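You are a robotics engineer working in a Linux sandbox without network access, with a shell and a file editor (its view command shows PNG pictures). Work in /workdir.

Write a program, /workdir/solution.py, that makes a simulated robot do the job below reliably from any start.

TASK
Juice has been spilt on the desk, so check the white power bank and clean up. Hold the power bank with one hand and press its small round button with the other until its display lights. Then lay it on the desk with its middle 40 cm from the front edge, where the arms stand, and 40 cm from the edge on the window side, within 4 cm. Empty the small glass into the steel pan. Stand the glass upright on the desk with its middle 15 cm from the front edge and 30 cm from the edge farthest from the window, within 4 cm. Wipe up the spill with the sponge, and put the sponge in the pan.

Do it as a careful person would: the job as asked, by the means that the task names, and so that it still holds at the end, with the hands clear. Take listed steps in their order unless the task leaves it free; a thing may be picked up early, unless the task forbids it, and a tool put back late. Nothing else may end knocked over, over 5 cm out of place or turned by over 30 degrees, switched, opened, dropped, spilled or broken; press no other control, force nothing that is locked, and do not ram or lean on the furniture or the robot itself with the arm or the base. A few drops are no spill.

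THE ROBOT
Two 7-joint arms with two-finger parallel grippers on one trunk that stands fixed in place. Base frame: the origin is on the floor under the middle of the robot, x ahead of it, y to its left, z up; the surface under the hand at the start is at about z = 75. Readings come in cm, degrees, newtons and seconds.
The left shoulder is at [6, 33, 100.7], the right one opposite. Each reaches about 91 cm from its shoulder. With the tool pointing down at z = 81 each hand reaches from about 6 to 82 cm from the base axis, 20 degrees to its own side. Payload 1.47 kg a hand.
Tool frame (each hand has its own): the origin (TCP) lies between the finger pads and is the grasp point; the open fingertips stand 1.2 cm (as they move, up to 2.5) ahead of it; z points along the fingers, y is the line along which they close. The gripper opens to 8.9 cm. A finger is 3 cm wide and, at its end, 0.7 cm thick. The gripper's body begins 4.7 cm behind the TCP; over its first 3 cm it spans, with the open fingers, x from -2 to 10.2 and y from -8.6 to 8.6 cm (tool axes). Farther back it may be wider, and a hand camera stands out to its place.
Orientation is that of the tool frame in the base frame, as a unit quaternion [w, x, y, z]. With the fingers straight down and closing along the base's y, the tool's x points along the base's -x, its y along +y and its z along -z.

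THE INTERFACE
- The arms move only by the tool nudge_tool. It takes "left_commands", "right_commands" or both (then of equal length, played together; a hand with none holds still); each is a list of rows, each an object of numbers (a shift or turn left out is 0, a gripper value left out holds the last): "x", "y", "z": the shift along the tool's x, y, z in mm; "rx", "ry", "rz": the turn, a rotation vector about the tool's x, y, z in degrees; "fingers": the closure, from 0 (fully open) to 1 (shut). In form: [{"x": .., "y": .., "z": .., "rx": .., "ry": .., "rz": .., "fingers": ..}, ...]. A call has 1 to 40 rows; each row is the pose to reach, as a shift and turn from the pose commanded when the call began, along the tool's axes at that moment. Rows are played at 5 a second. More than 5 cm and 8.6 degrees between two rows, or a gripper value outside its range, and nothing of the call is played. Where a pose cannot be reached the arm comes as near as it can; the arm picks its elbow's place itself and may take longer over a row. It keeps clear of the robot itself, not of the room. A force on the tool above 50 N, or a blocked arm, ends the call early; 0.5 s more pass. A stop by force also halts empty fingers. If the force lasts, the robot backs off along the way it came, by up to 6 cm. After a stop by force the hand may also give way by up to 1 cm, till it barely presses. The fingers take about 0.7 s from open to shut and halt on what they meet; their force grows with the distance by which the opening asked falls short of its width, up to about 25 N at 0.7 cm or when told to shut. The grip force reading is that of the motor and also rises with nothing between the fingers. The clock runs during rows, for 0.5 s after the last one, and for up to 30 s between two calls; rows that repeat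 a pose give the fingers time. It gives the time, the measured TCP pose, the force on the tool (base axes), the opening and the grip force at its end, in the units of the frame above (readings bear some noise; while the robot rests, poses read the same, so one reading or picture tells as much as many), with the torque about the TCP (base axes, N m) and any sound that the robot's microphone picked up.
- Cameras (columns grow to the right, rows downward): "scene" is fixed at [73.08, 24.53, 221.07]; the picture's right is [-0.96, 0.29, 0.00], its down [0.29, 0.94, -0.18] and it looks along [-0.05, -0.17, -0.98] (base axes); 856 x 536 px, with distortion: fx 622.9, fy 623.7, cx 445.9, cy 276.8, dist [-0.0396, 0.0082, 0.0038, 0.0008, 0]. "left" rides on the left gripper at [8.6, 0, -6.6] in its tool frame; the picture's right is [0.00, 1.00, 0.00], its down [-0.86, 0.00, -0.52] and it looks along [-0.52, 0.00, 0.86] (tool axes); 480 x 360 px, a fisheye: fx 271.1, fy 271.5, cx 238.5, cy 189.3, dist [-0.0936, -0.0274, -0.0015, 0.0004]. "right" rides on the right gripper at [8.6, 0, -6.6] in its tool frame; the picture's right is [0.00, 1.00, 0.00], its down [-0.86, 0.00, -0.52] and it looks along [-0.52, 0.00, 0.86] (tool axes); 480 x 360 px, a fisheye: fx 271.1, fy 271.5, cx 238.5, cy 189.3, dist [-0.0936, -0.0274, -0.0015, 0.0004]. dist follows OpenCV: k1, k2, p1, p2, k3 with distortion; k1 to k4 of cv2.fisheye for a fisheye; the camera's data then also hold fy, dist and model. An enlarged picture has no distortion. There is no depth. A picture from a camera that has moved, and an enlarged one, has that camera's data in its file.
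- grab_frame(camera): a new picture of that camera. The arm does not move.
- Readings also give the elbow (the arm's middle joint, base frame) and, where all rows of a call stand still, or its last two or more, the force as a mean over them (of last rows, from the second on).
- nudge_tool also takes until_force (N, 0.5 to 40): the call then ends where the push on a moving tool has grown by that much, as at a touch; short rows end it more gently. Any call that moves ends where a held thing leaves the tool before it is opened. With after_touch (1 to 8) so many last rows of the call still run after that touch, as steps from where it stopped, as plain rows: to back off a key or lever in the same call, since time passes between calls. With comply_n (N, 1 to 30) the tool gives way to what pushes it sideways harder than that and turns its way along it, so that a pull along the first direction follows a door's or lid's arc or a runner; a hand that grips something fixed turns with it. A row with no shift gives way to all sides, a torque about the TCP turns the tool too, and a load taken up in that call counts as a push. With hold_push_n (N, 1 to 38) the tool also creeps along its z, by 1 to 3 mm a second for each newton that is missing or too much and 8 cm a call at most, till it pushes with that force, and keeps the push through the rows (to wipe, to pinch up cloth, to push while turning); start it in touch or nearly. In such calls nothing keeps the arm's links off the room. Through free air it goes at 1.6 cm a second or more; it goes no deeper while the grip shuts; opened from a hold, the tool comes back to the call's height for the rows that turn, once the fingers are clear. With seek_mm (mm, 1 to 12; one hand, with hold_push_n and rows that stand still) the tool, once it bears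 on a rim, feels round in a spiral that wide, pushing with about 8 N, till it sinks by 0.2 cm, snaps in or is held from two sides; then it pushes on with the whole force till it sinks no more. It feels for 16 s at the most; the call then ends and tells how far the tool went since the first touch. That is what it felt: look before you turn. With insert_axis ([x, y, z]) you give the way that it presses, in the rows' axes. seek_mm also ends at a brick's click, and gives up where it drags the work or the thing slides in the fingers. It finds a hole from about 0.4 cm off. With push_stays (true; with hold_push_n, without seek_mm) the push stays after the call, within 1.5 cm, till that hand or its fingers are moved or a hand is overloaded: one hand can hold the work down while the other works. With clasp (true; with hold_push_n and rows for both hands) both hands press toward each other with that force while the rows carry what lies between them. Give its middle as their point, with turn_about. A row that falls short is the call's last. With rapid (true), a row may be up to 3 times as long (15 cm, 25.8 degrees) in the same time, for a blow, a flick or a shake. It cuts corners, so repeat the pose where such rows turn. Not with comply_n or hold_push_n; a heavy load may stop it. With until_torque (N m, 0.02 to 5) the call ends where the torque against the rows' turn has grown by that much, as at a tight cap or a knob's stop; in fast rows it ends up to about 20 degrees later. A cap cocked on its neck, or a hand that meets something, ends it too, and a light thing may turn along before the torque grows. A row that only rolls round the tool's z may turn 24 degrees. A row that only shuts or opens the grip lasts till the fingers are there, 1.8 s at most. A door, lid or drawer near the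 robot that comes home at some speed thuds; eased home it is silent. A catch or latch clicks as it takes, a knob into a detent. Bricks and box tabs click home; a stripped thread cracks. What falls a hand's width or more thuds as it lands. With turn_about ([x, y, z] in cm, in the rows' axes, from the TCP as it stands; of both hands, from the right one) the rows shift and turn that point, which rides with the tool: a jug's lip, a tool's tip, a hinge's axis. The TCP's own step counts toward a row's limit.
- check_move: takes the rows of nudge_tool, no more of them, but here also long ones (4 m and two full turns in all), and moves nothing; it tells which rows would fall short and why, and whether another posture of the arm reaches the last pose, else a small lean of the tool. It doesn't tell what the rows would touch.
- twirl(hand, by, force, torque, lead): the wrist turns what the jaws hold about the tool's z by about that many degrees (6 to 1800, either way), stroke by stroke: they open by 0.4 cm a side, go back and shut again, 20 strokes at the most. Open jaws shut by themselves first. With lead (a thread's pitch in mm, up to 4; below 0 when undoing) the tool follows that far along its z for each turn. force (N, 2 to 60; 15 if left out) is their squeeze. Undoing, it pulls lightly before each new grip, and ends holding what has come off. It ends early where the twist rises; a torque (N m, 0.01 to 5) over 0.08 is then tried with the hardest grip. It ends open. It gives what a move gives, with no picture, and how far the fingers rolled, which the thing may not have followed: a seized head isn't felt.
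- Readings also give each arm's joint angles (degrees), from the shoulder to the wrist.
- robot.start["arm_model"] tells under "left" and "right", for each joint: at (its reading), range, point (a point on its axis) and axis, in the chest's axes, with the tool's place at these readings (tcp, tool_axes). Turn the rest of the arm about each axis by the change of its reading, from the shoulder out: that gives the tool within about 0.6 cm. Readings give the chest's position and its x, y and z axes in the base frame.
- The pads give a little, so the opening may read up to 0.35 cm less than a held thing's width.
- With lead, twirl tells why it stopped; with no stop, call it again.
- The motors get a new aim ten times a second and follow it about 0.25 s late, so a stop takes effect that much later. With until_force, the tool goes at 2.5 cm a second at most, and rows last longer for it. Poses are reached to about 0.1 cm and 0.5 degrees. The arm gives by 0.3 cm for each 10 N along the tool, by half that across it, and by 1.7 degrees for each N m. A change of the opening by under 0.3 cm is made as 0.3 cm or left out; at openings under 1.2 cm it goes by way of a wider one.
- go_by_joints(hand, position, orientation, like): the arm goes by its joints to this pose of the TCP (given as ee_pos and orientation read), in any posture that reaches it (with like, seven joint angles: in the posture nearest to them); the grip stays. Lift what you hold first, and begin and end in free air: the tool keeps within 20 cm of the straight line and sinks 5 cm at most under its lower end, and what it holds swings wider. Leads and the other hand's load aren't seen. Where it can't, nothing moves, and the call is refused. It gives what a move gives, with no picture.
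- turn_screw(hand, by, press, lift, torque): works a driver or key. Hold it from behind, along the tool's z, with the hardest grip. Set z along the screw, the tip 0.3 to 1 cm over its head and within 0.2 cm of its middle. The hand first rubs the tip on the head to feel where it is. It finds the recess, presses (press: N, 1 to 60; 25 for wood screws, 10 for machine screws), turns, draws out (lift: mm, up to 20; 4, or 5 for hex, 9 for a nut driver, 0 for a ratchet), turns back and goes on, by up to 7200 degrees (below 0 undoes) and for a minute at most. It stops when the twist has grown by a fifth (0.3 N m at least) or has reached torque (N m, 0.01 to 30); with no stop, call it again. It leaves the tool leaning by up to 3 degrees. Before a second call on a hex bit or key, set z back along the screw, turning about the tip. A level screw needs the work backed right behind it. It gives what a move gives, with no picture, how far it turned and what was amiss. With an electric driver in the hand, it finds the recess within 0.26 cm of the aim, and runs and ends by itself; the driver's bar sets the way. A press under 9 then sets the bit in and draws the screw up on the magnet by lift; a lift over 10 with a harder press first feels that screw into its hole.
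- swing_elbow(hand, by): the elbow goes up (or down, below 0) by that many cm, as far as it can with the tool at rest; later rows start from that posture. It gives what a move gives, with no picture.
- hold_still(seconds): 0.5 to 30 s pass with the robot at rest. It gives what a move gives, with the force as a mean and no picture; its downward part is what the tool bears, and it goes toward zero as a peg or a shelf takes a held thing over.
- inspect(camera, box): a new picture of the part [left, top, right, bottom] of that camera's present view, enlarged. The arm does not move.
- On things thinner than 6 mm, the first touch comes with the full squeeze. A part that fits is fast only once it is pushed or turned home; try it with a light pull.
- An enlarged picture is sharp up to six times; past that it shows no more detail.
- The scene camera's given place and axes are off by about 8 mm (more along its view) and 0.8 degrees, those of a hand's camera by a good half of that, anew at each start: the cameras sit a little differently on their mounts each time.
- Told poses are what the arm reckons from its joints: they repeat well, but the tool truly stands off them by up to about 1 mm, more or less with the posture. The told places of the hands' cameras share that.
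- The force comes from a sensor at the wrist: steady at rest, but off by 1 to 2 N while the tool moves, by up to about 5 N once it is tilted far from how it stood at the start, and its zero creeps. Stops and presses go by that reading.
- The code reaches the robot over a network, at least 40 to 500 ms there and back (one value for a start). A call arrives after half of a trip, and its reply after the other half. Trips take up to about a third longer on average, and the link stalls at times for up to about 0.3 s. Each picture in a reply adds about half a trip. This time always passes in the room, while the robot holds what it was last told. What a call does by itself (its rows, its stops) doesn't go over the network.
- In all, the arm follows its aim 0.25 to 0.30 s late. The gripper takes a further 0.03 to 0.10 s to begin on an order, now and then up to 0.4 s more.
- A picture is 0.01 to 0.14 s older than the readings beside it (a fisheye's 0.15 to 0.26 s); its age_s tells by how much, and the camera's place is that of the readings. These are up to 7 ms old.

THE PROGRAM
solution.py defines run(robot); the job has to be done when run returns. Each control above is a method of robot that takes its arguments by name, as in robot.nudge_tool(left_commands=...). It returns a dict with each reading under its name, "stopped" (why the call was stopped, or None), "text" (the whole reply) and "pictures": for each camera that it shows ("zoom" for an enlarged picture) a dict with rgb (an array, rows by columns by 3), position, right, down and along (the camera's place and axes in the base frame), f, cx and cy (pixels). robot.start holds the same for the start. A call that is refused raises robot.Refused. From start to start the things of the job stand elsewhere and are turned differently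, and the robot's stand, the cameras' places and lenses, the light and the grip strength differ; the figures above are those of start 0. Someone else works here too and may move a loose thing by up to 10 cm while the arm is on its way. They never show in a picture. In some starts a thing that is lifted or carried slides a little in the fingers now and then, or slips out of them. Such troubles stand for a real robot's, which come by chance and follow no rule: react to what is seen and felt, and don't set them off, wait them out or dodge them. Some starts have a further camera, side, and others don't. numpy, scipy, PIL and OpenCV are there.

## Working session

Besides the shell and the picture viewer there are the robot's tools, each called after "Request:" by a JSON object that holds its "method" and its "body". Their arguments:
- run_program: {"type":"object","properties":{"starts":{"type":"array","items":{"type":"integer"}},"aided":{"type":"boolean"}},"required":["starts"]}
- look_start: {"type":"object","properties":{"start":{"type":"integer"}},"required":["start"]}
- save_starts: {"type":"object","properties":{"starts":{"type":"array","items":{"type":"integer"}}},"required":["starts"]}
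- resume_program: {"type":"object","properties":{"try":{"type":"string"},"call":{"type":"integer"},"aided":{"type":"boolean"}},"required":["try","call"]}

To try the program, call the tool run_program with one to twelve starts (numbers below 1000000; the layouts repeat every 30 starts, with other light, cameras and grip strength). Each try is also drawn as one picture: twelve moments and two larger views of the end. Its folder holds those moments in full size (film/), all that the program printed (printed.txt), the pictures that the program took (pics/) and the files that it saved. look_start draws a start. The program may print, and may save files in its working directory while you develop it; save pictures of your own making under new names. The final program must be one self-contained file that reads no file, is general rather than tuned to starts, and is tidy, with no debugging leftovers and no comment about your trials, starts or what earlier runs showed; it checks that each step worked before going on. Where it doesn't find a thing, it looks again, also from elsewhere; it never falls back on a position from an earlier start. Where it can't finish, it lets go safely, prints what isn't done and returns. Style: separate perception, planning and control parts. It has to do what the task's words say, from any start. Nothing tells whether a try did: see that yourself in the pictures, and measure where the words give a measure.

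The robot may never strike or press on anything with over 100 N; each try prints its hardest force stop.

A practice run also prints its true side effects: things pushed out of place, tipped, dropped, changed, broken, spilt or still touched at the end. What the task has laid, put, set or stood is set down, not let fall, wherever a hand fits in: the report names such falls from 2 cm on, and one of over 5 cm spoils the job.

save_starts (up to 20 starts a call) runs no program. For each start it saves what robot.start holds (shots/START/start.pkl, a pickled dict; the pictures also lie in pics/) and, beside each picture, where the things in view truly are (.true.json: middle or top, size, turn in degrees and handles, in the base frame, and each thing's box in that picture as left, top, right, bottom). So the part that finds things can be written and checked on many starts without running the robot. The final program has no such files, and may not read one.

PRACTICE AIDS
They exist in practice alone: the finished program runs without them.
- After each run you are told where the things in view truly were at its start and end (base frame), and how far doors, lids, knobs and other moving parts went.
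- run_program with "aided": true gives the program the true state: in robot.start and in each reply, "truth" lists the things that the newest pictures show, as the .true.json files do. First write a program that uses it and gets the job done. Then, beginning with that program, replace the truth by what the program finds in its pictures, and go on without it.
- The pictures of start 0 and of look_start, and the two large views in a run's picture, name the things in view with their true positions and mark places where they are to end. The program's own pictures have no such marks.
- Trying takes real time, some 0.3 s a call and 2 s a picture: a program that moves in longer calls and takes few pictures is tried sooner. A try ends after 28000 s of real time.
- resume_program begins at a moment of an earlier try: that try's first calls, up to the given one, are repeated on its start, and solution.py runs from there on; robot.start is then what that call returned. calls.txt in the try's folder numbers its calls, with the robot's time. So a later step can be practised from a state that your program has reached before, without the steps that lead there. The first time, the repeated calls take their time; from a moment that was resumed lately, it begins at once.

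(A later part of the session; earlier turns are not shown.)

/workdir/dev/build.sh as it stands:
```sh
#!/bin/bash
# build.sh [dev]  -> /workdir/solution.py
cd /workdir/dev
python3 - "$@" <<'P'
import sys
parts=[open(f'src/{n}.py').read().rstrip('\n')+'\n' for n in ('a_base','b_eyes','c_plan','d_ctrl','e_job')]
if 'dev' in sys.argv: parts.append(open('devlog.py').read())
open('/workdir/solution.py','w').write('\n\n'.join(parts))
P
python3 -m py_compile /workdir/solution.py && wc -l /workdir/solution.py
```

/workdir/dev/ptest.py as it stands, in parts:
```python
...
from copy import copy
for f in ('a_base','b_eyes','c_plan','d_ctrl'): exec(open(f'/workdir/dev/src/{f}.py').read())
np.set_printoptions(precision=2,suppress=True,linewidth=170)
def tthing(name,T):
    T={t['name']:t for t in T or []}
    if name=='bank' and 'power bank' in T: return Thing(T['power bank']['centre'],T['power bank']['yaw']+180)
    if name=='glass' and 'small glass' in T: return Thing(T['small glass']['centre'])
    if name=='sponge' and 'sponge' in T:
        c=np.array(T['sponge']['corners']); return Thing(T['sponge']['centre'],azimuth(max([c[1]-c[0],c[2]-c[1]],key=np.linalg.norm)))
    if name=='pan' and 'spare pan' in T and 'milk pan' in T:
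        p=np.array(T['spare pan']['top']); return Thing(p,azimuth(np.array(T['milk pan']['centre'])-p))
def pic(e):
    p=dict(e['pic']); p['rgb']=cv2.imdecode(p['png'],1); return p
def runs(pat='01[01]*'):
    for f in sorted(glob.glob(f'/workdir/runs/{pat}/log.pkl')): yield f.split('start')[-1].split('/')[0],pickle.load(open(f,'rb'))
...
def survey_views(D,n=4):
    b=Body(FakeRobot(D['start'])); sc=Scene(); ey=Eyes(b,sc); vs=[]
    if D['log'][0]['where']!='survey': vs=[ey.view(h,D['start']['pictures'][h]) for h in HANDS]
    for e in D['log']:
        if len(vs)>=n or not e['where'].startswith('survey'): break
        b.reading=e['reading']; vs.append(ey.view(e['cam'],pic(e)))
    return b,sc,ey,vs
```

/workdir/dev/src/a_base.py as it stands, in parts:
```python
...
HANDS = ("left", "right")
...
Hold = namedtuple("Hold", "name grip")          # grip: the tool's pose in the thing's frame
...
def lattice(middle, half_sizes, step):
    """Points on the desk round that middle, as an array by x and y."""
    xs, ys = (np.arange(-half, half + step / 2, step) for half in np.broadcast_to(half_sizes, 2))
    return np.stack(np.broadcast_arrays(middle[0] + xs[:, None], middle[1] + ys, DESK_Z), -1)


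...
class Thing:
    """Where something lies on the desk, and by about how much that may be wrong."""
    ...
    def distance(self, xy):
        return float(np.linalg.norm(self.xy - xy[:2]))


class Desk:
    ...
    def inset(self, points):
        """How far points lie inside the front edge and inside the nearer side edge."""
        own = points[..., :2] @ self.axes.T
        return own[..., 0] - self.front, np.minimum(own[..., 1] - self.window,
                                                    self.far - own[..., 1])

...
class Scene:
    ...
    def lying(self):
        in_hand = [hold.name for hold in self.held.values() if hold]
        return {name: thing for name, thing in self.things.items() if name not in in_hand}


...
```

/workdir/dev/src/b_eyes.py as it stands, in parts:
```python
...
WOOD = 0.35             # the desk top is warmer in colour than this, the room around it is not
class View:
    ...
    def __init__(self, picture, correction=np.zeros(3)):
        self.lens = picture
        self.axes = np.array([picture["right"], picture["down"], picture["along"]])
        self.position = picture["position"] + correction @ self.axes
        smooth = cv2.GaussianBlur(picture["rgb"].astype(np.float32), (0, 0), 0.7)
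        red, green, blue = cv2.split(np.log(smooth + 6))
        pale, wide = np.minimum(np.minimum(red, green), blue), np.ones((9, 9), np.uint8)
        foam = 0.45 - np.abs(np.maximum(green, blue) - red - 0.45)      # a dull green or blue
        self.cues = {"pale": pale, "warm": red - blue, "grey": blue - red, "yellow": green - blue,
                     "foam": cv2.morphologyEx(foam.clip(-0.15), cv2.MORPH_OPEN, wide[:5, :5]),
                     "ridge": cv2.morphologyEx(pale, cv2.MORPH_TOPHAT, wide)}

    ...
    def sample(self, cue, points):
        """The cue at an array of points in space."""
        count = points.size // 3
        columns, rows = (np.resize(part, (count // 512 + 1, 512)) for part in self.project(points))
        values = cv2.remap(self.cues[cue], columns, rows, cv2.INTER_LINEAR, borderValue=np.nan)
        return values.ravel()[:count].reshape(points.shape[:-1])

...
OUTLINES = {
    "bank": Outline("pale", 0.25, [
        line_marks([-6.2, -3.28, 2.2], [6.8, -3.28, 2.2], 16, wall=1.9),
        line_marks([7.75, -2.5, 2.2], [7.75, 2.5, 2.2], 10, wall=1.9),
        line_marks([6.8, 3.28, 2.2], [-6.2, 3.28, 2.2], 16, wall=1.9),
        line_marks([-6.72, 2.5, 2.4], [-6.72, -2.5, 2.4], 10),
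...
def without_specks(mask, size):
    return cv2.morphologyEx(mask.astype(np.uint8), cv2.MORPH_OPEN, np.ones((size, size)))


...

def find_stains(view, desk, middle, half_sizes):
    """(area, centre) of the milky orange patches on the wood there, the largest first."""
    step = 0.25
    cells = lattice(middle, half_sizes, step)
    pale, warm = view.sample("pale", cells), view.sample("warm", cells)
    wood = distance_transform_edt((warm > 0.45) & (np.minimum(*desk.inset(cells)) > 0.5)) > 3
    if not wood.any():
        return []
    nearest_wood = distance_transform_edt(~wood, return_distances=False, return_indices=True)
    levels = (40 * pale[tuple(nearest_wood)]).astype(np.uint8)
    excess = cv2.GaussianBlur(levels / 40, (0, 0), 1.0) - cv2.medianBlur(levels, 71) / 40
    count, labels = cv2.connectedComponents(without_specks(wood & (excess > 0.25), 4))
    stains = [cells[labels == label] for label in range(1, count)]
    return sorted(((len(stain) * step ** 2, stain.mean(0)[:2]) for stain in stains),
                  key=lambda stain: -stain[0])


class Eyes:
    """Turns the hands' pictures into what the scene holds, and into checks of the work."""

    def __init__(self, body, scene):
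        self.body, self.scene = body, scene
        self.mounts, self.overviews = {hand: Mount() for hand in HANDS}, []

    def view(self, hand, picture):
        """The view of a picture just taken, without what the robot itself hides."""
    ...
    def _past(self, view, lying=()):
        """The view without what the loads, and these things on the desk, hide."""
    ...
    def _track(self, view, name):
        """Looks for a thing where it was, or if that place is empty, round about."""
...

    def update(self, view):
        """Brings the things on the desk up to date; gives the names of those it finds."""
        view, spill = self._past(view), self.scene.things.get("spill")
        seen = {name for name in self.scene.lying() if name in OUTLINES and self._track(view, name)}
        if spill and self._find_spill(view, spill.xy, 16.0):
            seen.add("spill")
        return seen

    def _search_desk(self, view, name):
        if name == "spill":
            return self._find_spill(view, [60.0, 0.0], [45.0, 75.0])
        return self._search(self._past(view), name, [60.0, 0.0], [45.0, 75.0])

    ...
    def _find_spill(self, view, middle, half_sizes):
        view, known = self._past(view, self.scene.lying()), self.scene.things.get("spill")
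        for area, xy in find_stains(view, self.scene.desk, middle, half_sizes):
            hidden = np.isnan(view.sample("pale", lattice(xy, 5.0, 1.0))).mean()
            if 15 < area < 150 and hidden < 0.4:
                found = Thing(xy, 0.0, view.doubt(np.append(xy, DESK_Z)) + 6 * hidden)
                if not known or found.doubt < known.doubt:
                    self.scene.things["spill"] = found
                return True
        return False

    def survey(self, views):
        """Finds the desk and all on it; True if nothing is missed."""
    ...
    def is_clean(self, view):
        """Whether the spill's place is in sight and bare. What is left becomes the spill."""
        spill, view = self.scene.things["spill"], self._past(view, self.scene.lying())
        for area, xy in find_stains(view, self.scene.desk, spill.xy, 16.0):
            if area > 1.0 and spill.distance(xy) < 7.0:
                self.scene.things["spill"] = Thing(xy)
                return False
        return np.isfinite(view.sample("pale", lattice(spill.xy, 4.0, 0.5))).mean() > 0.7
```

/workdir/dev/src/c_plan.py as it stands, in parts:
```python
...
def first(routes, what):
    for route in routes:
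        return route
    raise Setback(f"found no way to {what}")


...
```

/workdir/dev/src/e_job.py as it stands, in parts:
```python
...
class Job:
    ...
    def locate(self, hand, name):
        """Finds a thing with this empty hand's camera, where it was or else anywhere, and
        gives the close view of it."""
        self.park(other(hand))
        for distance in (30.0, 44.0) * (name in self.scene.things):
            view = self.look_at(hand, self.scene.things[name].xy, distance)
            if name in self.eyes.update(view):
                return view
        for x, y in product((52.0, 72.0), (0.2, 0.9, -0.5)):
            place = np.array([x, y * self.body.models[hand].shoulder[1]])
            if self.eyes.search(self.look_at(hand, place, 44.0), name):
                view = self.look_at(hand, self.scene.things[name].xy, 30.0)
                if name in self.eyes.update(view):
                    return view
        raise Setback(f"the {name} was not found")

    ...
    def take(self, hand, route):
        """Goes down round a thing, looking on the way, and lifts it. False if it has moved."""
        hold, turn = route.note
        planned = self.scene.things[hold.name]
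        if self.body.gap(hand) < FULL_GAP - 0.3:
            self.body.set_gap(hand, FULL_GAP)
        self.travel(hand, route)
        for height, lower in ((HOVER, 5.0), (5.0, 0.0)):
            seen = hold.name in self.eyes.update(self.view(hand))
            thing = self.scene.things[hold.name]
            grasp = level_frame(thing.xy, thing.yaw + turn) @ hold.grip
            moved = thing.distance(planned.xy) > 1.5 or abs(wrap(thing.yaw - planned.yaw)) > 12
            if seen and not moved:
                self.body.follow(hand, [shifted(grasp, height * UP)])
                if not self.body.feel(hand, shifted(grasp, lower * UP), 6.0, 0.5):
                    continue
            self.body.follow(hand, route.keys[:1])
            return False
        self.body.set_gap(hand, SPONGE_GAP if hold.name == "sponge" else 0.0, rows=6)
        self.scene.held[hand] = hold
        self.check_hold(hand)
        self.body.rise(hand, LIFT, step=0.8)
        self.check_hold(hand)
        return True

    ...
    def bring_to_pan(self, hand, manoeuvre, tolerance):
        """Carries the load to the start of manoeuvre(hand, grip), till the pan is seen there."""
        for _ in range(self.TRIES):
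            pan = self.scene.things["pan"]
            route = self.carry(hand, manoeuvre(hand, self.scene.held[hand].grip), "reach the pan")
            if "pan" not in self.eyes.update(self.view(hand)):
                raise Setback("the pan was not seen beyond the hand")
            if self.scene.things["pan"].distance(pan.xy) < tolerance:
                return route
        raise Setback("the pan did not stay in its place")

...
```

```bash
cd /workdir/dev; python3 - <<'P'
def sub(f,a,b,n=1):
    s=open(f'src/{f}.py').read(); assert s.count(a)==n,(f,a,s.count(a)); open(f'src/{f}.py','w').write(s.replace(a,b))
s=open('src/b_eyes.py').read()
i=s.index('def find_stains'); j=s.index('class Eyes')
s=s[:i]+'''def find_stains(view, desk, middle, half_sizes):
    """(area, centre) of the light patches on the wood there, the largest first. A sharp rim
    tells them from the sheen and the grain."""
    step = 0.25
    cells = lattice(middle, half_sizes, step)
    light, warm = view.sample("green", cells), view.sample("warm", cells)
    wood = distance_transform_edt((warm > WOOD - 0.05) & (np.minimum(*desk.inset(cells)) > 0.5)) > 3
    if not wood.any():
        return []
    nearest_wood = distance_transform_edt(~wood, return_distances=False, return_indices=True)
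    levels = (40 * light[tuple(nearest_wood)]).astype(np.uint8)
    light = cv2.GaussianBlur(levels / 40, (0, 0), 1.0)
    excess = light - cv2.medianBlur(levels, 71) / 40
    count, labels = cv2.connectedComponents(without_specks(wood & (excess > 0.2), 4))
    stains, rim = [], cv2.getStructuringElement(cv2.MORPH_ELLIPSE, (7, 7))
    for label in range(1, count):
        patch = (labels == label).astype(np.uint8)
        inner, outer = patch > cv2.erode(patch, rim), cv2.dilate(patch, rim) > patch
        if np.median(light[inner]) - np.median(light[outer]) > 0.19:
            stains.append((patch.sum() * step ** 2, cells[patch > 0].mean(0)[:2]))
    return sorted(stains, key=lambda stain: -stain[0])


'''+s[j:]
open('src/b_eyes.py','w').write(s)
sub('b_eyes','''        self.cues = {"pale": pale, "warm": red - blue, "grey": blue - red, "yellow": green - blue,
''','''        self.cues = {"pale": pale, "green": green, "yellow": green - blue,
                     "warm": red - blue, "grey": blue - red,
''')
sub('b_eyes','''    def update(self, view):
        """Brings the things on the desk up to date; gives the names of those it finds."""
        view, spill = self._past(view), self.scene.things.get("spill")
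        seen = {name for name in self.scene.lying() if name in OUTLINES and self._track(view, name)}
        if spill and self._find_spill(view, spill.xy, 16.0):
            seen.add("spill")
        return seen
''','''    def sees(self, view, wanted):
        """Brings the things on the desk up to date; True if the wanted one is in the view."""
        view = self._past(view)
        seen = [name for name in self.scene.lying() if name in OUTLINES and self._track(view, name)]
        if wanted == "spill":
            return self._find_spill(view, self.scene.things["spill"].xy, 16.0)
        return wanted in seen
''')
sub('b_eyes','if 15 < area < 150 and hidden < 0.4:','if 22 < area < 150 and hidden < 0.4:')
sub('e_job','if name in self.eyes.update(view):','if self.eyes.sees(view, name):',2)
sub('e_job','seen = hold.name in self.eyes.update(self.view(hand))','seen = self.eyes.sees(self.view(hand), hold.name)')
sub('e_job','if "pan" not in self.eyes.update(self.view(hand)):','if not self.eyes.sees(self.view(hand), "pan"):')
P
grep -n "update(" src/*.py; cat > /tmp/t_spill.py <<'E'
exec(open('/workdir/dev/ptest.py').read())
N=found=false=0
for s,D in runs(sys.argv[1]):
    top=[t for t in D['start']['truth'] if t['name']=='repair desk'][0]['top']
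    b,sc,ey,vs=survey_views(D,4); ok=ey.survey(vs); sp=np.array([top[0]-29.2,top[1]-7]); out=[ok,'spill' in sc.things and round(sc.things['spill'].distance(sp),1)]
    true={n:tthing(n,D['start']['truth']) for n in OUTLINES}
    for i,e in enumerate(D['log']):
        b.reading=e['reading']
        for h in HANDS: sc.held[h]=e['held'][h] and Hold(*e['held'][h])
        for n in OUTLINES: true[n]=tthing(n,e['truth']) or (Thing(*e['things'][n]) if n in e['things'] else true[n])
        v=ey.view(e['cam'],pic(e)); sc.things={k:t for k,t in true.items() if t}; N+=1
        if e['where']=='clean_up>wipe': sc.things['spill']=Thing(sp); out.append(('clean',bool(ey.is_clean(v)))); del sc.things['spill']
        if e['where'].startswith('clean_up') and e['where'].endswith('look_at') and np.linalg.norm(v.position[:2]-sp)<9 and 'spill' in e['things']:
            sc.things['spill']=Thing(sp); out.append(('seen',ey.sees(v,'spill'),round(sc.things['spill'].distance(sp),1),'dirty',not ey.is_clean(v))); del sc.things['spill']
        if ey._search_desk(v,'spill'):
            t=sc.things['spill']
            if t.distance(sp)>3.5: false+=1; print('FALSE',s,i,e['where'],t.xy,round(t.doubt,2),sp,find_stains(ey._past(v,sc.lying()),sc.desk,[60,0],[45,75])[:2])
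            else: found+=1
    print(s,out)
print(N,found,false)
E
(python3 /tmp/t_spill.py '01[01]*' > /tmp/fp1.txt 2>&1 &  python3 /tmp/t_spill.py '01[23]*' > /tmp/fp2.txt 2>&1; wait); cat /tmp/fp1.txt /tmp/fp2.txt | sed 's/np.float64//g' | cut -c1-200 | head -70
```

```text
FALSE 0 1 survey>look_at [ 90.17 -11.55] 2.56 [43. -7.] [((97.5625), array([ 90.17, -11.55])), ((29.4375), array([45.25, -6.11]))]
FALSE 0 19 empty_glass>pour>bring_over_pan>look [ 90.13 -14.6 ] 0.7 [43. -7.] [((54.25), array([ 90.13, -14.6 ])), ((17.125), array([89.18, 28.58]))]
0 [True, 1.0, ('seen', True, 1.4, 'dirty', True), ('clean', True)]
FALSE 1 1 survey>look_at [ 90.26 -12.29] 2.26 [43. -7.] [((89.5), array([ 90.26, -12.29])), ((33.5), array([44.69, -6.32]))]
FALSE 1 13 empty_glass>locate>look_at [90.21 -2.01] 2.16 [43. -7.] [((32.5), array([90.21, -2.01])), ((16.3125), array([89.5 , 28.17]))]
FALSE 1 19 empty_glass>pour>bring_over_pan>look [90.04 -2.2 ] 0.59 [43. -7.] [((22.8125), array([90.04, -2.2 ])), ((14.9375), array([89.47, 28.52]))]
FALSE 1 21 empty_glass>pour>look [90.04 -2.48] 0.59 [43. -7.] [((25.6875), array([90.04, -2.48])), ((16.125), array([89.52, 28.56]))]
FALSE 1 24 clean_up>locate>look_at [90.21 -2.08] 2.17 [43. -7.] [((32.1875), array([90.21, -2.08])), ((16.0625), array([89.5 , 28.31]))]
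FALSE 1 34 clean_up>stow_sponge>locate>look_at [90.16 -2.37] 2.17 [43. -7.] [((31.3125), array([90.16, -2.37])), ((15.9375), array([89.49, 28.36]))]
1 [True, 0.6, ('seen', True, 1.1, 'dirty', True), ('clean', True)]
12 [True, 0.6, ('seen', True, 1.2, 'dirty', True), ('clean', True)]
FALSE 13 19 empty_glass>pour>bring_over_pan>look [89.98 -4.72] 0.8 [43. -7.] [((48.75), array([89.98, -4.72])), ((16.3125), array([89.57, 27.98]))]
FALSE 13 21 empty_glass>pour>look [89.86 -4.28] 0.79 [43. -7.] [((45.1875), array([89.86, -4.28])), ((15.75), array([89.5 , 27.89]))]
13 [True, 1.0, ('seen', True, 1.3, 'dirty', True), ('clean', True)]
FALSE 16 28 empty_glass>locate>look_at [94.79  2.87] 0.93 [48. -2.] [((38.375), array([94.79,  2.87])), ((12.1875), array([94.48, 34.29]))]
FALSE 16 34 empty_glass>pour>bring_over_pan>look [94.91  1.95] 0.72 [48. -2.] [((29.5), array([94.91,  1.95])), ((13.5625), array([94.55, 33.65]))]
FALSE 16 36 empty_glass>pour>look [94.9   1.76] 0.72 [48. -2.] [((30.125), array([94.9 ,  1.76])), ((13.9375), array([94.65, 33.66]))]
FALSE 16 39 clean_up>locate>look_at [95.    2.68] 0.93 [48. -2.] [((40.6875), array([95.  ,  2.68])), ((11.75), array([94.67, 34.33]))]
FALSE 16 48 clean_up>stow_sponge>bring_over_pan>look [94.78  4.07] 1.48 [48. -2.] [((29.8125), array([94.78,  4.07])), ((4.6875), array([94.4 , 36.24]))]
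FALSE 16 49 clean_up>stow_sponge>locate>look_at [94.86  2.35] 0.93 [48. -2.] [((38.5), array([94.86,  2.35])), ((10.875), array([94.56, 34.29]))]
16 [True, 1.0, ('seen', True, 1.4, 'dirty', True), ('clean', True)]
17 [True, 0.5, ('seen', True, 0.8, 'dirty', True), ('clean', True)]
FALSE 2 19 empty_glass>pour>bring_over_pan>look [95.5 -9.4] 0.78 [48. -7.] [((75.9375), array([95.5, -9.4]))]
FALSE 2 21 empty_glass>pour>look [95.37 -9.4 ] 0.78 [48. -7.] [((80.25), array([95.37, -9.4 ]))]
2 [True, 1.4, ('seen', True, 1.4, 'dirty', True), ('clean', True)]
21 [True, 0.7, ('seen', True, 1.3, 'dirty', True), ('clean', True)]
FALSE 23 13 empty_glass>locate>look_at [94.85 -2.71] 0.49 [48. -7.] [((28.1875), array([94.85, -2.71])), ((14.375), array([94.47, 28.04]))]
FALSE 23 19 empty_glass>pour>bring_over_pan>look [94.9  -5.06] 0.51 [48. -7.] [((31.0), array([94.9 , -5.06]))]
FALSE 23 21 empty_glass>pour>look [94.77 -5.35] 0.52 [48. -7.] [((28.0625), array([94.77, -5.35]))]
FALSE 23 24 clean_up>locate>look_at [94.57 -3.14] 0.49 [48. -7.] [((27.75), array([94.57, -3.14])), ((15.5), array([94.22, 27.83]))]
23 [True, 0.8, ('seen', True, 0.8, 'dirty', True), ('clean', True)]
FALSE 27 25 empty_glass>pour>bring_over_pan>look [100.13  -8.71] 0.58 [53. -7.] [((57.1875), array([100.13,  -8.71]))]
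FALSE 27 27 empty_glass>pour>look [100.11  -6.85] 0.82 [53. -7.] [((52.0625), array([100.11,  -6.85]))]
FALSE 27 36 clean_up>locate>look_at [100.05  -6.47] 1.57 [53. -7.] [((45.4375), array([100.05,  -6.47])), ((19.9375), array([99.59, 28.4 ]))]
FALSE 27 45 clean_up>stow_sponge>bring_over_pan>look [99.88 -2.33] 0.85 [53. -7.] [((48.375), array([99.88, -2.33])), ((21.5), array([99.58, 27.98]))]
FALSE 27 46 clean_up>stow_sponge>locate>look_at [100.04  -4.58] 1.86 [53. -7.] [((50.5), array([100.04,  -4.58])), ((22.0625), array([99.57, 28.2 ]))]
27 [True, 1.6, ('seen', True, 1.3, 'dirty', True), ('clean', True)]
FALSE 28 13 empty_glass>locate>look_at [94.99  2.07] 1.7 [48. -7.] [((31.8125), array([94.99,  2.07])), ((16.0625), array([94.39, 28.23]))]
FALSE 28 19 empty_glass>pour>bring_over_pan>look [95.01 -1.25] 0.68 [48. -7.] [((27.625), array([95.01, -1.25])), ((14.0625), array([94.34, 28.55]))]
FALSE 28 21 empty_glass>pour>look [94.95 -1.48] 0.68 [48. -7.] [((26.25), array([94.95, -1.48])), ((15.3125), array([94.29, 28.17]))]
FALSE 28 24 clean_up>locate>look_at [94.85  2.07] 1.75 [48. -7.] [((34.0625), array([94.85,  2.07])), ((16.6875), array([94.24, 28.31]))]
FALSE 28 34 clean_up>stow_sponge>locate>look_at [94.86 -0.02] 1.57 [48. -7.] [((28.125), array([94.86, -0.02])), ((17.375), array([94.26, 28.13]))]
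28 [True, 1.1, ('seen', True, 1.4, 'dirty', True), ('clean', True)]
3 [True, 1.1, ('seen', True, 1.5, 'dirty', True), ('clean', True)]
4 [True, 1.3, ('seen', True, 1.4, 'dirty', True), ('clean', True)]
484 138 32
FALSE 5 10 empty_glass>inspect>locate>look_at [95.03 -9.87] 0.46 [ 48. -12.] [((26.875), array([95.03, -9.87])), ((17.8125), array([94.41, 22.79]))]
FALSE 5 14 empty_glass>pour>bring_to_pan [ 95.27 -15.59] 0.6 [ 48. -12.] [((34.8125), array([ 95.27, -15.59])), ((19.0625), array([94.37, 23.09]))]
FALSE 5 23 clean_up>inspect>locate>look_at [95.01 -9.47] 0.47 [ 48. -12.] [((28.6875), array([95.01, -9.47])), ((19.0625), array([94.38, 22.98]))]
FALSE 5 26 clean_up>inspect>locate>look_at [95.02 -9.4 ] 0.47 [ 48. -12.] [((27.25), array([95.02, -9.4 ])), ((17.625), array([94.39, 23.12]))]
5 [True, 1.1, ('seen', True, 1.1, 'dirty', True), ('clean', True)]
FALSE 6 14 empty_glass>pour>bring_to_pan [ 99.79 -15.19] 0.7 [ 53. -12.] [((65.375), array([ 99.79, -15.19])), ((17.5625), array([99.24, 22.7 ]))]
FALSE 6 24 check_bank>settle>inspect>locate>look_at [100.05  -2.39] 2.08 [ 53. -12.] [((25.625), array([100.05,  -2.39]))]
6 [True, 1.5, ('seen', True, 1.3, 'dirty', True), ('clean', True)]
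FALSE 7 10 empty_glass>inspect>locate>look_at [95.03  0.8 ] 1.33 [48. -2.] [((33.5), array([95.03,  0.8 ])), ((17.0625), array([94.49, 33.27]))]
FALSE 7 14 empty_glass>pour>bring_to_pan [95.13 -3.79] 0.58 [48. -2.] [((31.4375), array([95.13, -3.79])), ((16.5625), array([94.75, 33.28]))]
FALSE 7 16 clean_up>inspect>locate>look_at [95.13  0.68] 0.88 [48. -2.] [((36.1875), array([95.13,  0.68])), ((20.75), array([94.55, 32.94]))]
FALSE 7 23 clean_up>inspect>locate>look_at [95.03  0.75] 0.93 [48. -2.] [((33.875), array([95.03,  0.75])), ((15.9375), array([94.47, 33.2 ]))]
FALSE 7 26 clean_up>inspect>locate>look_at [95.1   0.75] 0.93 [48. -2.] [((36.25), array([95.1 ,  0.75])), ((17.8125), array([94.51, 33.17]))]
7 [True, 0.7, ('seen', True, 1.1, 'dirty', True), ('clean', True)]
FALSE 10 16 clean_up>inspect>locate>look_at [94.73 -0.3 ] 1.7 [48. -7.] [((34.125), array([94.73, -0.3 ])), ((17.625), array([94.48, 27.6 ]))]
FALSE 10 23 clean_up>inspect>locate>look_at [94.61  0.64] 1.94 [48. -7.] [((36.3125), array([94.61,  0.64])), ((16.8125), array([94.37, 27.85]))]
FALSE 10 26 clean_up>inspect>locate>look_at [94.81 -0.94] 1.71 [48. -7.] [((31.25), array([94.81, -0.94])), ((17.75), array([94.55, 27.59]))]
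10 [True, 1.0, ('seen', True, 1.0, 'dirty', True), ('clean', True)]
11 [True, 1.2, ('seen', True, 1.2, 'dirty', True), ('clean', True)]
14 [True, 0.7, ('seen', True, 1.1, 'dirty', True), ('clean', True)]
15 [True, 1.1, ('seen', True, 1.2, 'dirty', True), ('clean', True)]
FALSE 18 5 survey>look_at [ 84.71 -20.93] 0.57 [ 38. -17.] [((67.5625), array([ 84.71, -20.93])), ((53.75), array([ 38.19, -16.13]))]
FALSE 18 9 survey>look_at [ 84.68 -23.76] 0.64 [ 38. -17.] [((86.25), array([ 84.68, -23.76])), ((37.125), array([ 38.68, -17.16]))]
FALSE 18 15 survey>look_at [ 84.8  -20.87] 0.57 [ 38. -17.] [((66.8125), array([ 84.8 , -20.87])), ((53.4375), array([ 38.22, -16.13]))]
```

```bash
cd /workdir/dev; python3 - <<'P'
def sub(f,a,b,n=1):
    s=open(f'src/{f}.py').read(); assert s.count(a)==n,(f,a,s.count(a)); open(f'src/{f}.py','w').write(s.replace(a,b))
sub('b_eyes','''    """(area, centre) of the light patches on the wood there, the largest first. A sharp rim
    tells them from the sheen and the grain."""''','''    """(area, width, centre) of the light patches on the wood there, the largest first.
    A sharp rim tells them from the sheen."""''')
sub('b_eyes','''            stains.append((patch.sum() * step ** 2, cells[patch > 0].mean(0)[:2]))
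''','''            width = 2 * step * distance_transform_edt(patch).max()
            stains.append((patch.sum() * step ** 2, width, cells[patch > 0].mean(0)[:2]))
''')
sub('b_eyes','for area, xy in find_stains(view, self.scene.desk, middle, half_sizes):','for area, width, xy in find_stains(view, self.scene.desk, middle, half_sizes):')
sub('b_eyes','if 22 < area < 150 and hidden < 0.4:','if 18 < area < min(150, 3 * width ** 2) and width > 3.8 and hidden < 0.4:')
sub('b_eyes','for area, xy in find_stains(view, self.scene.desk, spill.xy, 16.0):','for area, _, xy in find_stains(view, self.scene.desk, spill.xy, 16.0):')
P
(python3 /tmp/t_spill.py '01[01]*' > /tmp/fp1.txt 2>&1 &  python3 /tmp/t_spill.py '01[23]*' > /tmp/fp2.txt 2>&1; wait); cat /tmp/fp1.txt /tmp/fp2.txt | sed 's/np.float64//g' | cut -c1-200 | head -70
```

```text
0 [True, 1.0, ('seen', True, 1.4, 'dirty', True), ('clean', True)]
1 [True, 0.6, ('seen', True, 1.1, 'dirty', True), ('clean', True)]
12 [True, 0.6, ('seen', True, 1.2, 'dirty', True), ('clean', True)]
13 [True, 1.0, ('seen', True, 1.3, 'dirty', True), ('clean', True)]
16 [True, 1.0, ('seen', True, 1.4, 'dirty', True), ('clean', True)]
17 [True, 0.5, ('seen', True, 0.8, 'dirty', True), ('clean', True)]
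2 [True, 1.4, ('seen', True, 1.4, 'dirty', True), ('clean', True)]
21 [True, 0.7, ('seen', True, 1.3, 'dirty', True), ('clean', True)]
23 [True, 0.8, ('seen', True, 0.8, 'dirty', True), ('clean', True)]
27 [True, 1.6, ('seen', True, 1.3, 'dirty', True), ('clean', True)]
28 [True, 1.1, ('seen', True, 1.4, 'dirty', True), ('clean', True)]
3 [True, 1.1, ('seen', True, 1.5, 'dirty', True), ('clean', True)]
4 [True, 1.3, ('seen', True, 1.4, 'dirty', True), ('clean', True)]
484 136 0
5 [True, 1.1, ('seen', True, 1.1, 'dirty', True), ('clean', True)]
6 [True, 1.5, ('seen', True, 1.3, 'dirty', True), ('clean', True)]
7 [True, 0.7, ('seen', True, 1.1, 'dirty', True), ('clean', True)]
10 [True, 1.0, ('seen', True, 1.0, 'dirty', True), ('clean', True)]
11 [True, 1.2, ('seen', True, 1.2, 'dirty', True), ('clean', True)]
14 [True, 0.7, ('seen', True, 1.1, 'dirty', True), ('clean', True)]
15 [True, 1.1, ('seen', True, 1.2, 'dirty', True), ('clean', True)]
18 [True, 0.8]
19 [True, 1.3, ('seen', True, 1.5, 'dirty', True), ('clean', True)]
20 [True, 1.3, ('seen', True, 1.6, 'dirty', True), ('clean', True)]
22 [True, 0.9, ('seen', True, 1.0, 'dirty', True), ('clean', True)]
24 [True, 1.3]
25 [True, 0.6, ('seen', True, 1.2, 'dirty', True), ('clean', True)]
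8 [True, 1.4, ('seen', True, 1.7, 'dirty', True), ('clean', True)]
9 [True, 0.9, ('seen', True, 1.6, 'dirty', True), ('clean', True)]
432 213 0
```

```bash
cd /workdir/dev; ./build.sh dev; awk 'length>100{print FILENAME": "FNR": "length}' src/*.py
```

```text
1758 /workdir/solution.py
```

Request:
{"method": "run_program", "body": {"starts": [26,29,30,31,32,33,34,42,43,48,50,54], "aided": true}}

```text
start 26: the program ran to its end; ended at 252 s after 130 calls; force stops 0; side effects: none; picture: runs/014_start26/film.png
truly, at the start (base frame, cm): power bank middle [69.8, -27.4, 76.2], turned -117.0 degrees; power bank button middle [73.6, -22.9, 77.5], slid to -0.0 (shut 0.0, open 0.1); repair desk top [82.2, -5.0, 75.0], turned -90.0 degrees; small glass middle [53.4, 51.2, 78.6], turned 157.0 degrees; milk pan middle [80.7, 4.8, 79.9], turned -113.0 degrees; sponge middle [44.9, 3.7, 76.6]; spare pan top [83.9, 11.6, 75.5], turned -113.0 degrees
truly, at the end (base frame, cm): power bank middle [79.1, -25.4, 76.2], turned -150.0 degrees; power bank button middle [84.7, -23.7, 77.5], slid to -0.0 (shut 0.0, open 0.1); repair desk top [82.2, -5.0, 75.0], turned -90.0 degrees; small glass middle [54.3, 24.7, 78.6], turned 129.0 degrees; milk pan middle [80.6, 4.9, 79.9], turned -113.0 degrees; sponge middle [84.2, 11.4, 77.1]; spare pan top [83.8, 11.7, 75.5], turned -113.0 degrees
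truly, parts that move: power bank button slides from 0 (shut) to 1 (open) mm: -0 at the start, -0 to 0.4 on the way, -0 at the end; lid latch turns from 0 (shut) to 60 (open) degrees: -0 at the start, -0 to -0 on the way, -0 at the end; cook lever slides from 0 (shut) to 12 (open) mm: -0 at the start, -0 to -0 on the way, -0 at the end; rice cooker lid turns from 0 (shut) to 93 (open) degrees: -0 at the start, -0 to -0 on the way, -0 at the end; pen button slides from 0 (shut) to 5 (open) mm: -0 at the start, -0 to -0 on the way, -0 at the end
The job is done.
sim time 251.8 calls 130 pics 27

start 29: the program ran to its end; ended at 316 s after 153 calls; force stops 0; side effects: none; picture: runs/014_start29/film.png
truly, at the start (base frame, cm): power bank middle [36.5, -21.9, 76.2], turned -44.0 degrees; power bank button middle [33.4, -17.0, 77.5], slid to -0.0 (shut 0.0, open 0.1); repair desk top [72.2, 0.0, 75.0], turned -90.0 degrees; small glass middle [51.6, 24.8, 78.6], turned -101.0 degrees; milk pan middle [75.3, 11.0, 79.9], turned 179.0 degrees; sponge middle [40.2, 16.6, 76.6]; spare pan top [82.8, 10.6, 75.5], turned 179.0 degrees
truly, at the end (base frame, cm): power bank middle [69.3, -19.8, 76.2], turned -120.0 degrees; power bank button middle [73.3, -15.6, 77.5], slid to -0.0 (shut 0.0, open 0.1); repair desk top [72.2, 0.0, 75.0], turned -90.0 degrees; small glass middle [44.7, 30.1, 78.6], turned -74.0 degrees; milk pan middle [75.3, 11.0, 79.9], turned 179.0 degrees; sponge middle [82.7, 10.6, 77.1]; spare pan top [82.8, 10.6, 75.5], turned 179.0 degrees
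truly, parts that move: power bank button slides from 0 (shut) to 1 (open) mm: -0 at the start, -0 to 0.5 on the way, -0 at the end; lid latch turns from 0 (shut) to 60 (open) degrees: -0 at the start, -0 to -0 on the way, -0 at the end; cook lever slides from 0 (shut) to 12 (open) mm: -0 at the start, -0 to -0 on the way, -0 at the end; rice cooker lid turns from 0 (shut) to 93 (open) degrees: -0 at the start, -0 to -0 on the way, -0 at the end; pen button slides from 0 (shut) to 5 (open) mm: -0 at the start, -0 to -0 on the way, -0 at the end
Setback: the bank is not in the right hand.
The job is done.
sim time 315.9 calls 153 pics 33

start 30: the program ran to its end; ended at 240 s after 130 calls; force stops 0; side effects: none; picture: runs/014_start30/film.png
truly, at the start (base frame, cm): power bank middle [36.5, -22.0, 76.2], turned 42.0 degrees; power bank button middle [31.4, -24.8, 77.5], slid to -0.0 (shut 0.0, open 0.1); repair desk top [72.2, 0.0, 75.0], turned -90.0 degrees; small glass middle [68.8, 25.1, 78.6], turned -127.0 degrees; milk pan middle [65.9, 5.2, 79.9], turned 31.0 degrees; sponge middle [41.7, 7.4, 76.6]; spare pan top [59.3, 1.7, 75.5], turned 31.0 degrees
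truly, at the end (base frame, cm): power bank middle [69.6, -20.6, 76.2], turned -105.0 degrees; power bank button middle [72.4, -15.5, 77.5], slid to -0.0 (shut 0.0, open 0.1); repair desk top [72.2, 0.0, 75.0], turned -90.0 degrees; small glass middle [44.6, 29.8, 78.6], turned -82.0 degrees; milk pan middle [65.9, 5.2, 79.9], turned 31.0 degrees; sponge middle [59.3, 1.7, 77.1]; spare pan top [59.3, 1.7, 75.5], turned 31.0 degrees
truly, parts that move: power bank button slides from 0 (shut) to 1 (open) mm: -0 at the start, -0 to 0.3 on the way, -0 at the end; lid latch turns from 0 (shut) to 60 (open) degrees: -0 at the start, -0 to -0 on the way, -0 at the end; rice cooker lid turns from 0 (shut) to 93 (open) degrees: -0 at the start, -0 to -0 on the way, -0 at the end; cook lever slides from 0 (shut) to 12 (open) mm: -0 at the start, -0 to -0 on the way, -0 at the end; pen button slides from 0 (shut) to 5 (open) mm: -0 at the start, -0 to -0 on the way, -0 at the end
The job is done.
sim time 239.7 calls 130 pics 27

start 31: the program ran to its end; ended at 335 s after 161 calls; force stops 0; side effects: none; picture: runs/014_start31/film.png
truly, at the start (base frame, cm): power bank middle [42.3, -41.0, 76.2], turned -160.0 degrees; repair desk top [72.2, 0.0, 75.0], turned -90.0 degrees; small glass middle [33.9, 27.0, 78.6], turned 1.0 degrees; milk pan middle [81.9, 13.1, 79.9], turned -5.0 degrees; sponge middle [33.9, 10.8, 76.6]; spare pan top [74.5, 14.1, 75.5], turned -5.0 degrees
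truly, at the end (base frame, cm): power bank middle [69.6, -20.5, 76.2], turned -150.0 degrees; power bank button middle [75.2, -18.9, 77.5], slid to -0.0 (shut 0.0, open 0.1); repair desk top [72.2, 0.0, 75.0], turned -90.0 degrees; small glass middle [44.5, 29.4, 78.6], turned -51.0 degrees; milk pan middle [81.9, 13.1, 79.9], turned -5.0 degrees; sponge middle [74.7, 14.0, 77.1]; spare pan top [74.5, 14.1, 75.5], turned -5.0 degrees
truly, parts that move: power bank button slides from 0 (shut) to 1 (open) mm: -0 at the start, -0 to 0.5 on the way, -0 at the end; lid latch turns from 0 (shut) to 60 (open) degrees: -0 at the start, -0 to -0 on the way, -0 at the end; cook lever slides from 0 (shut) to 12 (open) mm: -0 at the start, -0 to -0 on the way, -0 at the end; rice cooker lid turns from 0 (shut) to 93 (open) degrees: -0 at the start, -0 to -0 on the way, -0 at the end; pen button slides from 0 (shut) to 5 (open) mm: -0 at the start, -0 to -0 on the way, -0 at the end
Setback: the right hand was stopped: stopped in row 5 (right hand): the held thing left the tool; the commanded pose is now the measured one.
Setback: the right hand was stopped: stopped in row 8 (right hand): the held thing left the tool; the commanded pose is now the measured one.
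The job is done.
sim time 335.1 calls 161 pics 33

start 32: the program ran to its end; ended at 258 s after 135 calls; force stops 0; side effects: none; picture: runs/014_start32/film.png
truly, at the start (base frame, cm): power bank middle [45.3, -38.0, 76.2], turned 45.0 degrees; repair desk top [77.2, 0.0, 75.0], turned -90.0 degrees; small glass middle [39.7, 47.4, 78.6], turned -23.0 degrees; milk pan middle [63.2, 9.1, 79.9], turned 90.0 degrees; sponge middle [42.2, 17.5, 76.6]; spare pan top [62.8, 1.6, 75.5], turned 90.0 degrees
truly, at the end (base frame, cm): power bank middle [74.1, -21.5, 76.2], turned -134.0 degrees; power bank button middle [79.0, -18.4, 77.5], slid to -0.0 (shut 0.0, open 0.1); repair desk top [77.2, 0.0, 75.0], turned -90.0 degrees; small glass middle [49.7, 29.8, 78.6], turned -68.0 degrees; milk pan middle [63.2, 9.1, 79.9], turned 90.0 degrees; sponge middle [62.9, 1.4, 77.1]; spare pan top [62.8, 1.6, 75.5], turned 90.0 degrees
truly, parts that move: power bank button slides from 0 (shut) to 1 (open) mm: -0 at the start, -0 to 0.5 on the way, -0 at the end; lid latch turns from 0 (shut) to 60 (open) degrees: -0 at the start, -0 to -0 on the way, -0 at the end; rice cooker lid turns from 0 (shut) to 93 (open) degrees: -0 at the start, -0 to -0 on the way, -0 at the end; cook lever slides from 0 (shut) to 12 (open) mm: -0 at the start, -0 to -0 on the way, -0 at the end; pen button slides from 0 (shut) to 5 (open) mm: -0 at the start, -0 to -0 on the way, -0 at the end
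The job is done.
sim time 258.0 calls 135 pics 27

start 33: the program ran to its end; ended at 334 s after 133 calls; force stops 0; side effects: none; picture: runs/014_start33/film.png
truly, at the start (base frame, cm): power bank middle [46.0, -39.6, 76.2], turned 178.0 degrees; power bank button middle [51.7, -41.2, 77.5], slid to -0.0 (shut 0.0, open 0.1); repair desk top [82.2, 0.0, 75.0], turned -90.0 degrees; small glass middle [44.9, 31.0, 78.6], turned -178.0 degrees; milk pan middle [95.6, 11.7, 79.9], turned 42.0 degrees; sponge middle [65.1, -4.6, 76.6]; spare pan top [89.8, 7.0, 75.5], turned 42.0 degrees
truly, at the end (base frame, cm): power bank middle [79.2, -20.7, 76.2], turned -134.0 degrees; power bank button middle [84.2, -17.7, 77.5], slid to -0.0 (shut 0.0, open 0.1); repair desk top [82.2, 0.0, 75.0], turned -90.0 degrees; small glass middle [54.7, 29.8, 78.6], turned -164.0 degrees; milk pan middle [95.0, 11.8, 79.9], turned 40.0 degrees; sponge middle [89.8, 6.9, 77.1]; spare pan top [89.0, 7.2, 75.5], turned 40.0 degrees
truly, parts that move: power bank button slides from 0 (shut) to 1 (open) mm: -0 at the start, -0 to 0.6 on the way, -0 at the end; lid latch turns from 0 (shut) to 60 (open) degrees: -0 at the start, -0 to -0 on the way, -0 at the end; cook lever slides from 0 (shut) to 12 (open) mm: -0 at the start, -0 to -0 on the way, -0 at the end; rice cooker lid turns from 0 (shut) to 93 (open) degrees: -0 at the start, -0 to -0 on the way, -0 at the end; pen button slides from 0 (shut) to 5 (open) mm: -0 at the start, -0 to -0 on the way, -0 at the end
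The job is done.
sim time 333.5 calls 133 pics 27

start 34: the program ran to its end; ended at 272 s after 133 calls; force stops 0; side effects: none; picture: runs/014_start34/film.png
truly, at the start (base frame, cm): power bank middle [59.8, -16.6, 76.2], turned 8.0 degrees; repair desk top [77.2, 0.0, 75.0], turned -90.0 degrees; small glass middle [56.5, 17.4, 78.6], turned 154.0 degrees; milk pan middle [96.9, 16.7, 79.9], turned 22.0 degrees; sponge middle [39.8, 27.6, 76.6]; spare pan top [89.8, 14.2, 75.5], turned 22.0 degrees
truly, at the end (base frame, cm): power bank middle [74.2, -20.1, 76.2], turned -135.0 degrees; power bank button middle [79.2, -17.0, 77.5], slid to -0.0 (shut 0.0, open 0.1); repair desk top [77.2, 0.0, 75.0], turned -90.0 degrees; small glass middle [49.4, 29.9, 78.6], turned -72.0 degrees; milk pan middle [96.3, 16.6, 79.9], turned 21.0 degrees; sponge middle [90.0, 14.0, 77.1]; spare pan top [89.2, 14.2, 75.5], turned 21.0 degrees
truly, parts that move: lid latch turns from 0 (shut) to 60 (open) degrees: -0 at the start, -0 to -0 on the way, -0 at the end; power bank button slides from 0 (shut) to 1 (open) mm: -0 at the start, -0 to 0.3 on the way, -0 at the end; cook lever slides from 0 (shut) to 12 (open) mm: -0 at the start, -0 to -0 on the way, -0 at the end; rice cooker lid turns from 0 (shut) to 93 (open) degrees: -0 at the start, -0 to -0 on the way, -0 at the end; pen button slides from 0 (shut) to 5 (open) mm: -0 at the start, -0 to -0 on the way, -0 at the end
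The job is done.
sim time 272.0 calls 133 pics 27

start 42: the program ran to its end; ended at 270 s after 132 calls; force stops 0; side effects: none; picture: runs/014_start42/film.png
truly, at the start (base frame, cm): power bank middle [55.9, -31.9, 76.2], turned -105.0 degrees; power bank button middle [58.7, -26.8, 77.5], slid to -0.0 (shut 0.0, open 0.1); repair desk top [72.2, -15.0, 75.0], turned -90.0 degrees; small glass middle [60.3, 35.1, 78.6], turned -48.0 degrees; milk pan middle [87.7, -10.3, 79.9], turned -5.0 degrees; sponge middle [56.0, 11.1, 76.6]; spare pan top [80.3, -9.3, 75.5], turned -5.0 degrees
truly, at the end (base frame, cm): power bank middle [69.5, -34.4, 76.2], turned -134.0 degrees; power bank button middle [74.5, -31.4, 77.5], slid to -0.0 (shut 0.0, open 0.1); repair desk top [72.2, -15.0, 75.0], turned -90.0 degrees; small glass middle [44.6, 14.8, 78.6], turned -78.0 degrees; milk pan middle [87.7, -10.3, 79.9], turned -5.0 degrees; sponge middle [80.4, -9.2, 77.1]; spare pan top [80.3, -9.3, 75.5], turned -5.0 degrees
truly, parts that move: power bank button slides from 0 (shut) to 1 (open) mm: -0 at the start, -0 to 0.6 on the way, -0 at the end; lid latch turns from 0 (shut) to 60 (open) degrees: -0 at the start, -0 to -0 on the way, -0 at the end; cook lever slides from 0 (shut) to 12 (open) mm: -0 at the start, -0 to -0 on the way, -0 at the end; rice cooker lid turns from 0 (shut) to 93 (open) degrees: -0 at the start, -0 to -0 on the way, -0 at the end; pen button slides from 0 (shut) to 5 (open) mm: -0 at the start, -0 to -0 on the way, -0 at the end
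The job is done.
sim time 269.5 calls 132 pics 27

start 43: the program ran to its end; ended at 290 s after 128 calls; force stops 0; side effects: none; picture: runs/014_start43/film.png
truly, at the start (base frame, cm): power bank middle [58.8, -20.6, 76.2], turned -176.0 degrees; repair desk top [72.2, 0.0, 75.0], turned -90.0 degrees; small glass middle [51.0, 41.5, 78.6], turned 118.0 degrees; milk pan middle [65.4, 7.8, 79.9], turned -51.0 degrees; sponge middle [35.0, 18.3, 76.6]; spare pan top [60.9, 13.8, 75.5], turned -51.0 degrees
truly, at the end (base frame, cm): power bank middle [68.9, -20.3, 76.2], turned -149.0 degrees; power bank button middle [74.5, -18.6, 77.5], slid to -0.0 (shut 0.0, open 0.1); repair desk top [72.2, 0.0, 75.0], turned -90.0 degrees; small glass middle [44.5, 30.0, 78.6], turned 103.0 degrees; milk pan middle [65.4, 7.8, 79.9], turned -51.0 degrees; sponge middle [60.9, 13.7, 77.1]; spare pan top [60.9, 13.8, 75.5], turned -51.0 degrees
truly, parts that move: lid latch turns from 0 (shut) to 60 (open) degrees: -0 at the start, -0 to -0 on the way, -0 at the end; power bank button slides from 0 (shut) to 1 (open) mm: -0 at the start, -0 to 0.6 on the way, -0 at the end; cook lever slides from 0 (shut) to 12 (open) mm: -0 at the start, -0 to -0 on the way, -0 at the end; rice cooker lid turns from 0 (shut) to 93 (open) degrees: -0 at the start, -0 to -0 on the way, -0 at the end; pen button slides from 0 (shut) to 5 (open) mm: -0 at the start, -0 to -0 on the way, -0 at the end
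The job is done.
sim time 289.5 calls 128 pics 27

start 48: the program ran to its end; ended at 257 s after 130 calls; force stops 0; side effects: none; picture: runs/014_start48/film.png
truly, at the start (base frame, cm): power bank middle [39.2, -28.7, 76.2], turned -5.0 degrees; repair desk top [67.2, -10.0, 75.0], turned -90.0 degrees; small glass middle [48.5, 18.7, 78.6], turned 91.0 degrees; milk pan middle [86.6, 0.8, 79.9], turned -29.0 degrees; sponge middle [56.2, -8.9, 76.6]; spare pan top [80.2, 4.8, 75.5], turned -29.0 degrees
truly, at the end (base frame, cm): power bank middle [64.4, -29.5, 76.2], turned -120.0 degrees; power bank button middle [68.5, -25.3, 77.5], slid to -0.0 (shut 0.0, open 0.1); repair desk top [67.2, -10.0, 75.0], turned -90.0 degrees; small glass middle [39.5, 19.6, 78.6], turned 92.0 degrees; milk pan middle [86.5, 0.9, 79.9], turned -30.0 degrees; sponge middle [80.5, 4.7, 77.1]; spare pan top [80.2, 4.9, 75.5], turned -30.0 degrees
truly, parts that move: lid latch turns from 0 (shut) to 60 (open) degrees: -0 at the start, -0 to -0 on the way, -0 at the end; power bank button slides from 0 (shut) to 1 (open) mm: -0 at the start, -0 to 0.3 on the way, -0 at the end; rice cooker lid turns from 0 (shut) to 93 (open) degrees: -0 at the start, -0 to -0 on the way, -0 at the end; cook lever slides from 0 (shut) to 12 (open) mm: -0 at the start, -0 to -0 on the way, -0 at the end; pen button slides from 0 (shut) to 5 (open) mm: -0 at the start, -0 to -0 on the way, -0 at the end
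The job is done.
sim time 257.2 calls 130 pics 27

start 50: the program ran to its end; ended at 350 s after 156 calls; force stops 0; side effects: none; picture: runs/014_start50/film.png
truly, at the start (base frame, cm): power bank middle [63.6, -15.2, 76.2], turned -28.0 degrees; repair desk top [77.2, -5.0, 75.0], turned -90.0 degrees; small glass middle [38.8, 33.6, 78.6], turned -171.0 degrees; milk pan middle [65.4, 7.2, 79.9], turned 7.0 degrees; sponge middle [40.2, -0.2, 76.6]; spare pan top [57.9, 6.6, 75.5], turned 7.0 degrees
truly, at the end (base frame, cm): power bank middle [74.2, -25.3, 76.2], turned -149.0 degrees; power bank button middle [79.8, -23.6, 77.5], slid to -0.0 (shut 0.0, open 0.1); repair desk top [77.2, -5.0, 75.0], turned -90.0 degrees; small glass middle [49.6, 24.7, 78.6], turned 174.0 degrees; milk pan middle [65.4, 7.2, 79.9], turned 7.0 degrees; sponge middle [57.8, 7.0, 77.1]; spare pan top [57.9, 6.6, 75.5], turned 7.0 degrees
truly, parts that move: lid latch turns from 0 (shut) to 60 (open) degrees: -0 at the start, -0 to -0 on the way, -0 at the end; power bank button slides from 0 (shut) to 1 (open) mm: -0 at the start, -0 to 0.1 on the way, -0 at the end; cook lever slides from 0 (shut) to 12 (open) mm: -0 at the start, -0 to -0 on the way, -0 at the end; rice cooker lid turns from 0 (shut) to 93 (open) degrees: -0 at the start, -0 to -0 on the way, -0 at the end; pen button slides from 0 (shut) to 5 (open) mm: -0 at the start, -0 to -0 on the way, -0 at the end
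Setback: the pan was not seen beyond the hand.
The job is done.
sim time 350.2 calls 156 pics 32

start 54: the program ran to its end; ended at 297 s after 132 calls; force stops 0; side effects: none; picture: runs/014_start54/film.png
truly, at the start (base frame, cm): power bank middle [47.7, -33.8, 76.2], turned 6.0 degrees; repair desk top [77.2, 0.0, 75.0], turned -90.0 degrees; small glass middle [38.7, 29.8, 78.6], turned -128.0 degrees; milk pan middle [86.2, 10.6, 79.9], turned -71.0 degrees; sponge middle [62.9, 15.1, 76.6]; spare pan top [84.1, 17.8, 75.5], turned -71.0 degrees
truly, at the end (base frame, cm): power bank middle [74.4, -19.9, 76.2], turned -119.0 degrees; power bank button middle [78.4, -15.7, 77.5], slid to -0.0 (shut 0.0, open 0.1); repair desk top [77.2, 0.0, 75.0], turned -90.0 degrees; small glass middle [49.5, 29.8, 78.6], turned 174.0 degrees; milk pan middle [86.1, 10.6, 79.9], turned -71.0 degrees; sponge middle [84.3, 17.7, 77.1]; spare pan top [84.0, 17.8, 75.5], turned -71.0 degrees
truly, parts that move: power bank button slides from 0 (shut) to 1 (open) mm: -0 at the start, -0 to 0.4 on the way, -0 at the end; lid latch turns from 0 (shut) to 60 (open) degrees: -0 at the start, -0 to -0 on the way, -0 at the end; cook lever slides from 0 (shut) to 12 (open) mm: -0 at the start, -0 to -0 on the way, -0 at the end; rice cooker lid turns from 0 (shut) to 93 (open) degrees: -0 at the start, -0 to -0 on the way, -0 at the end; pen button slides from 0 (shut) to 5 (open) mm: -0 at the start, -0 to -0 on the way, -0 at the end
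The job is done.
sim time 297.1 calls 132 pics 27
```

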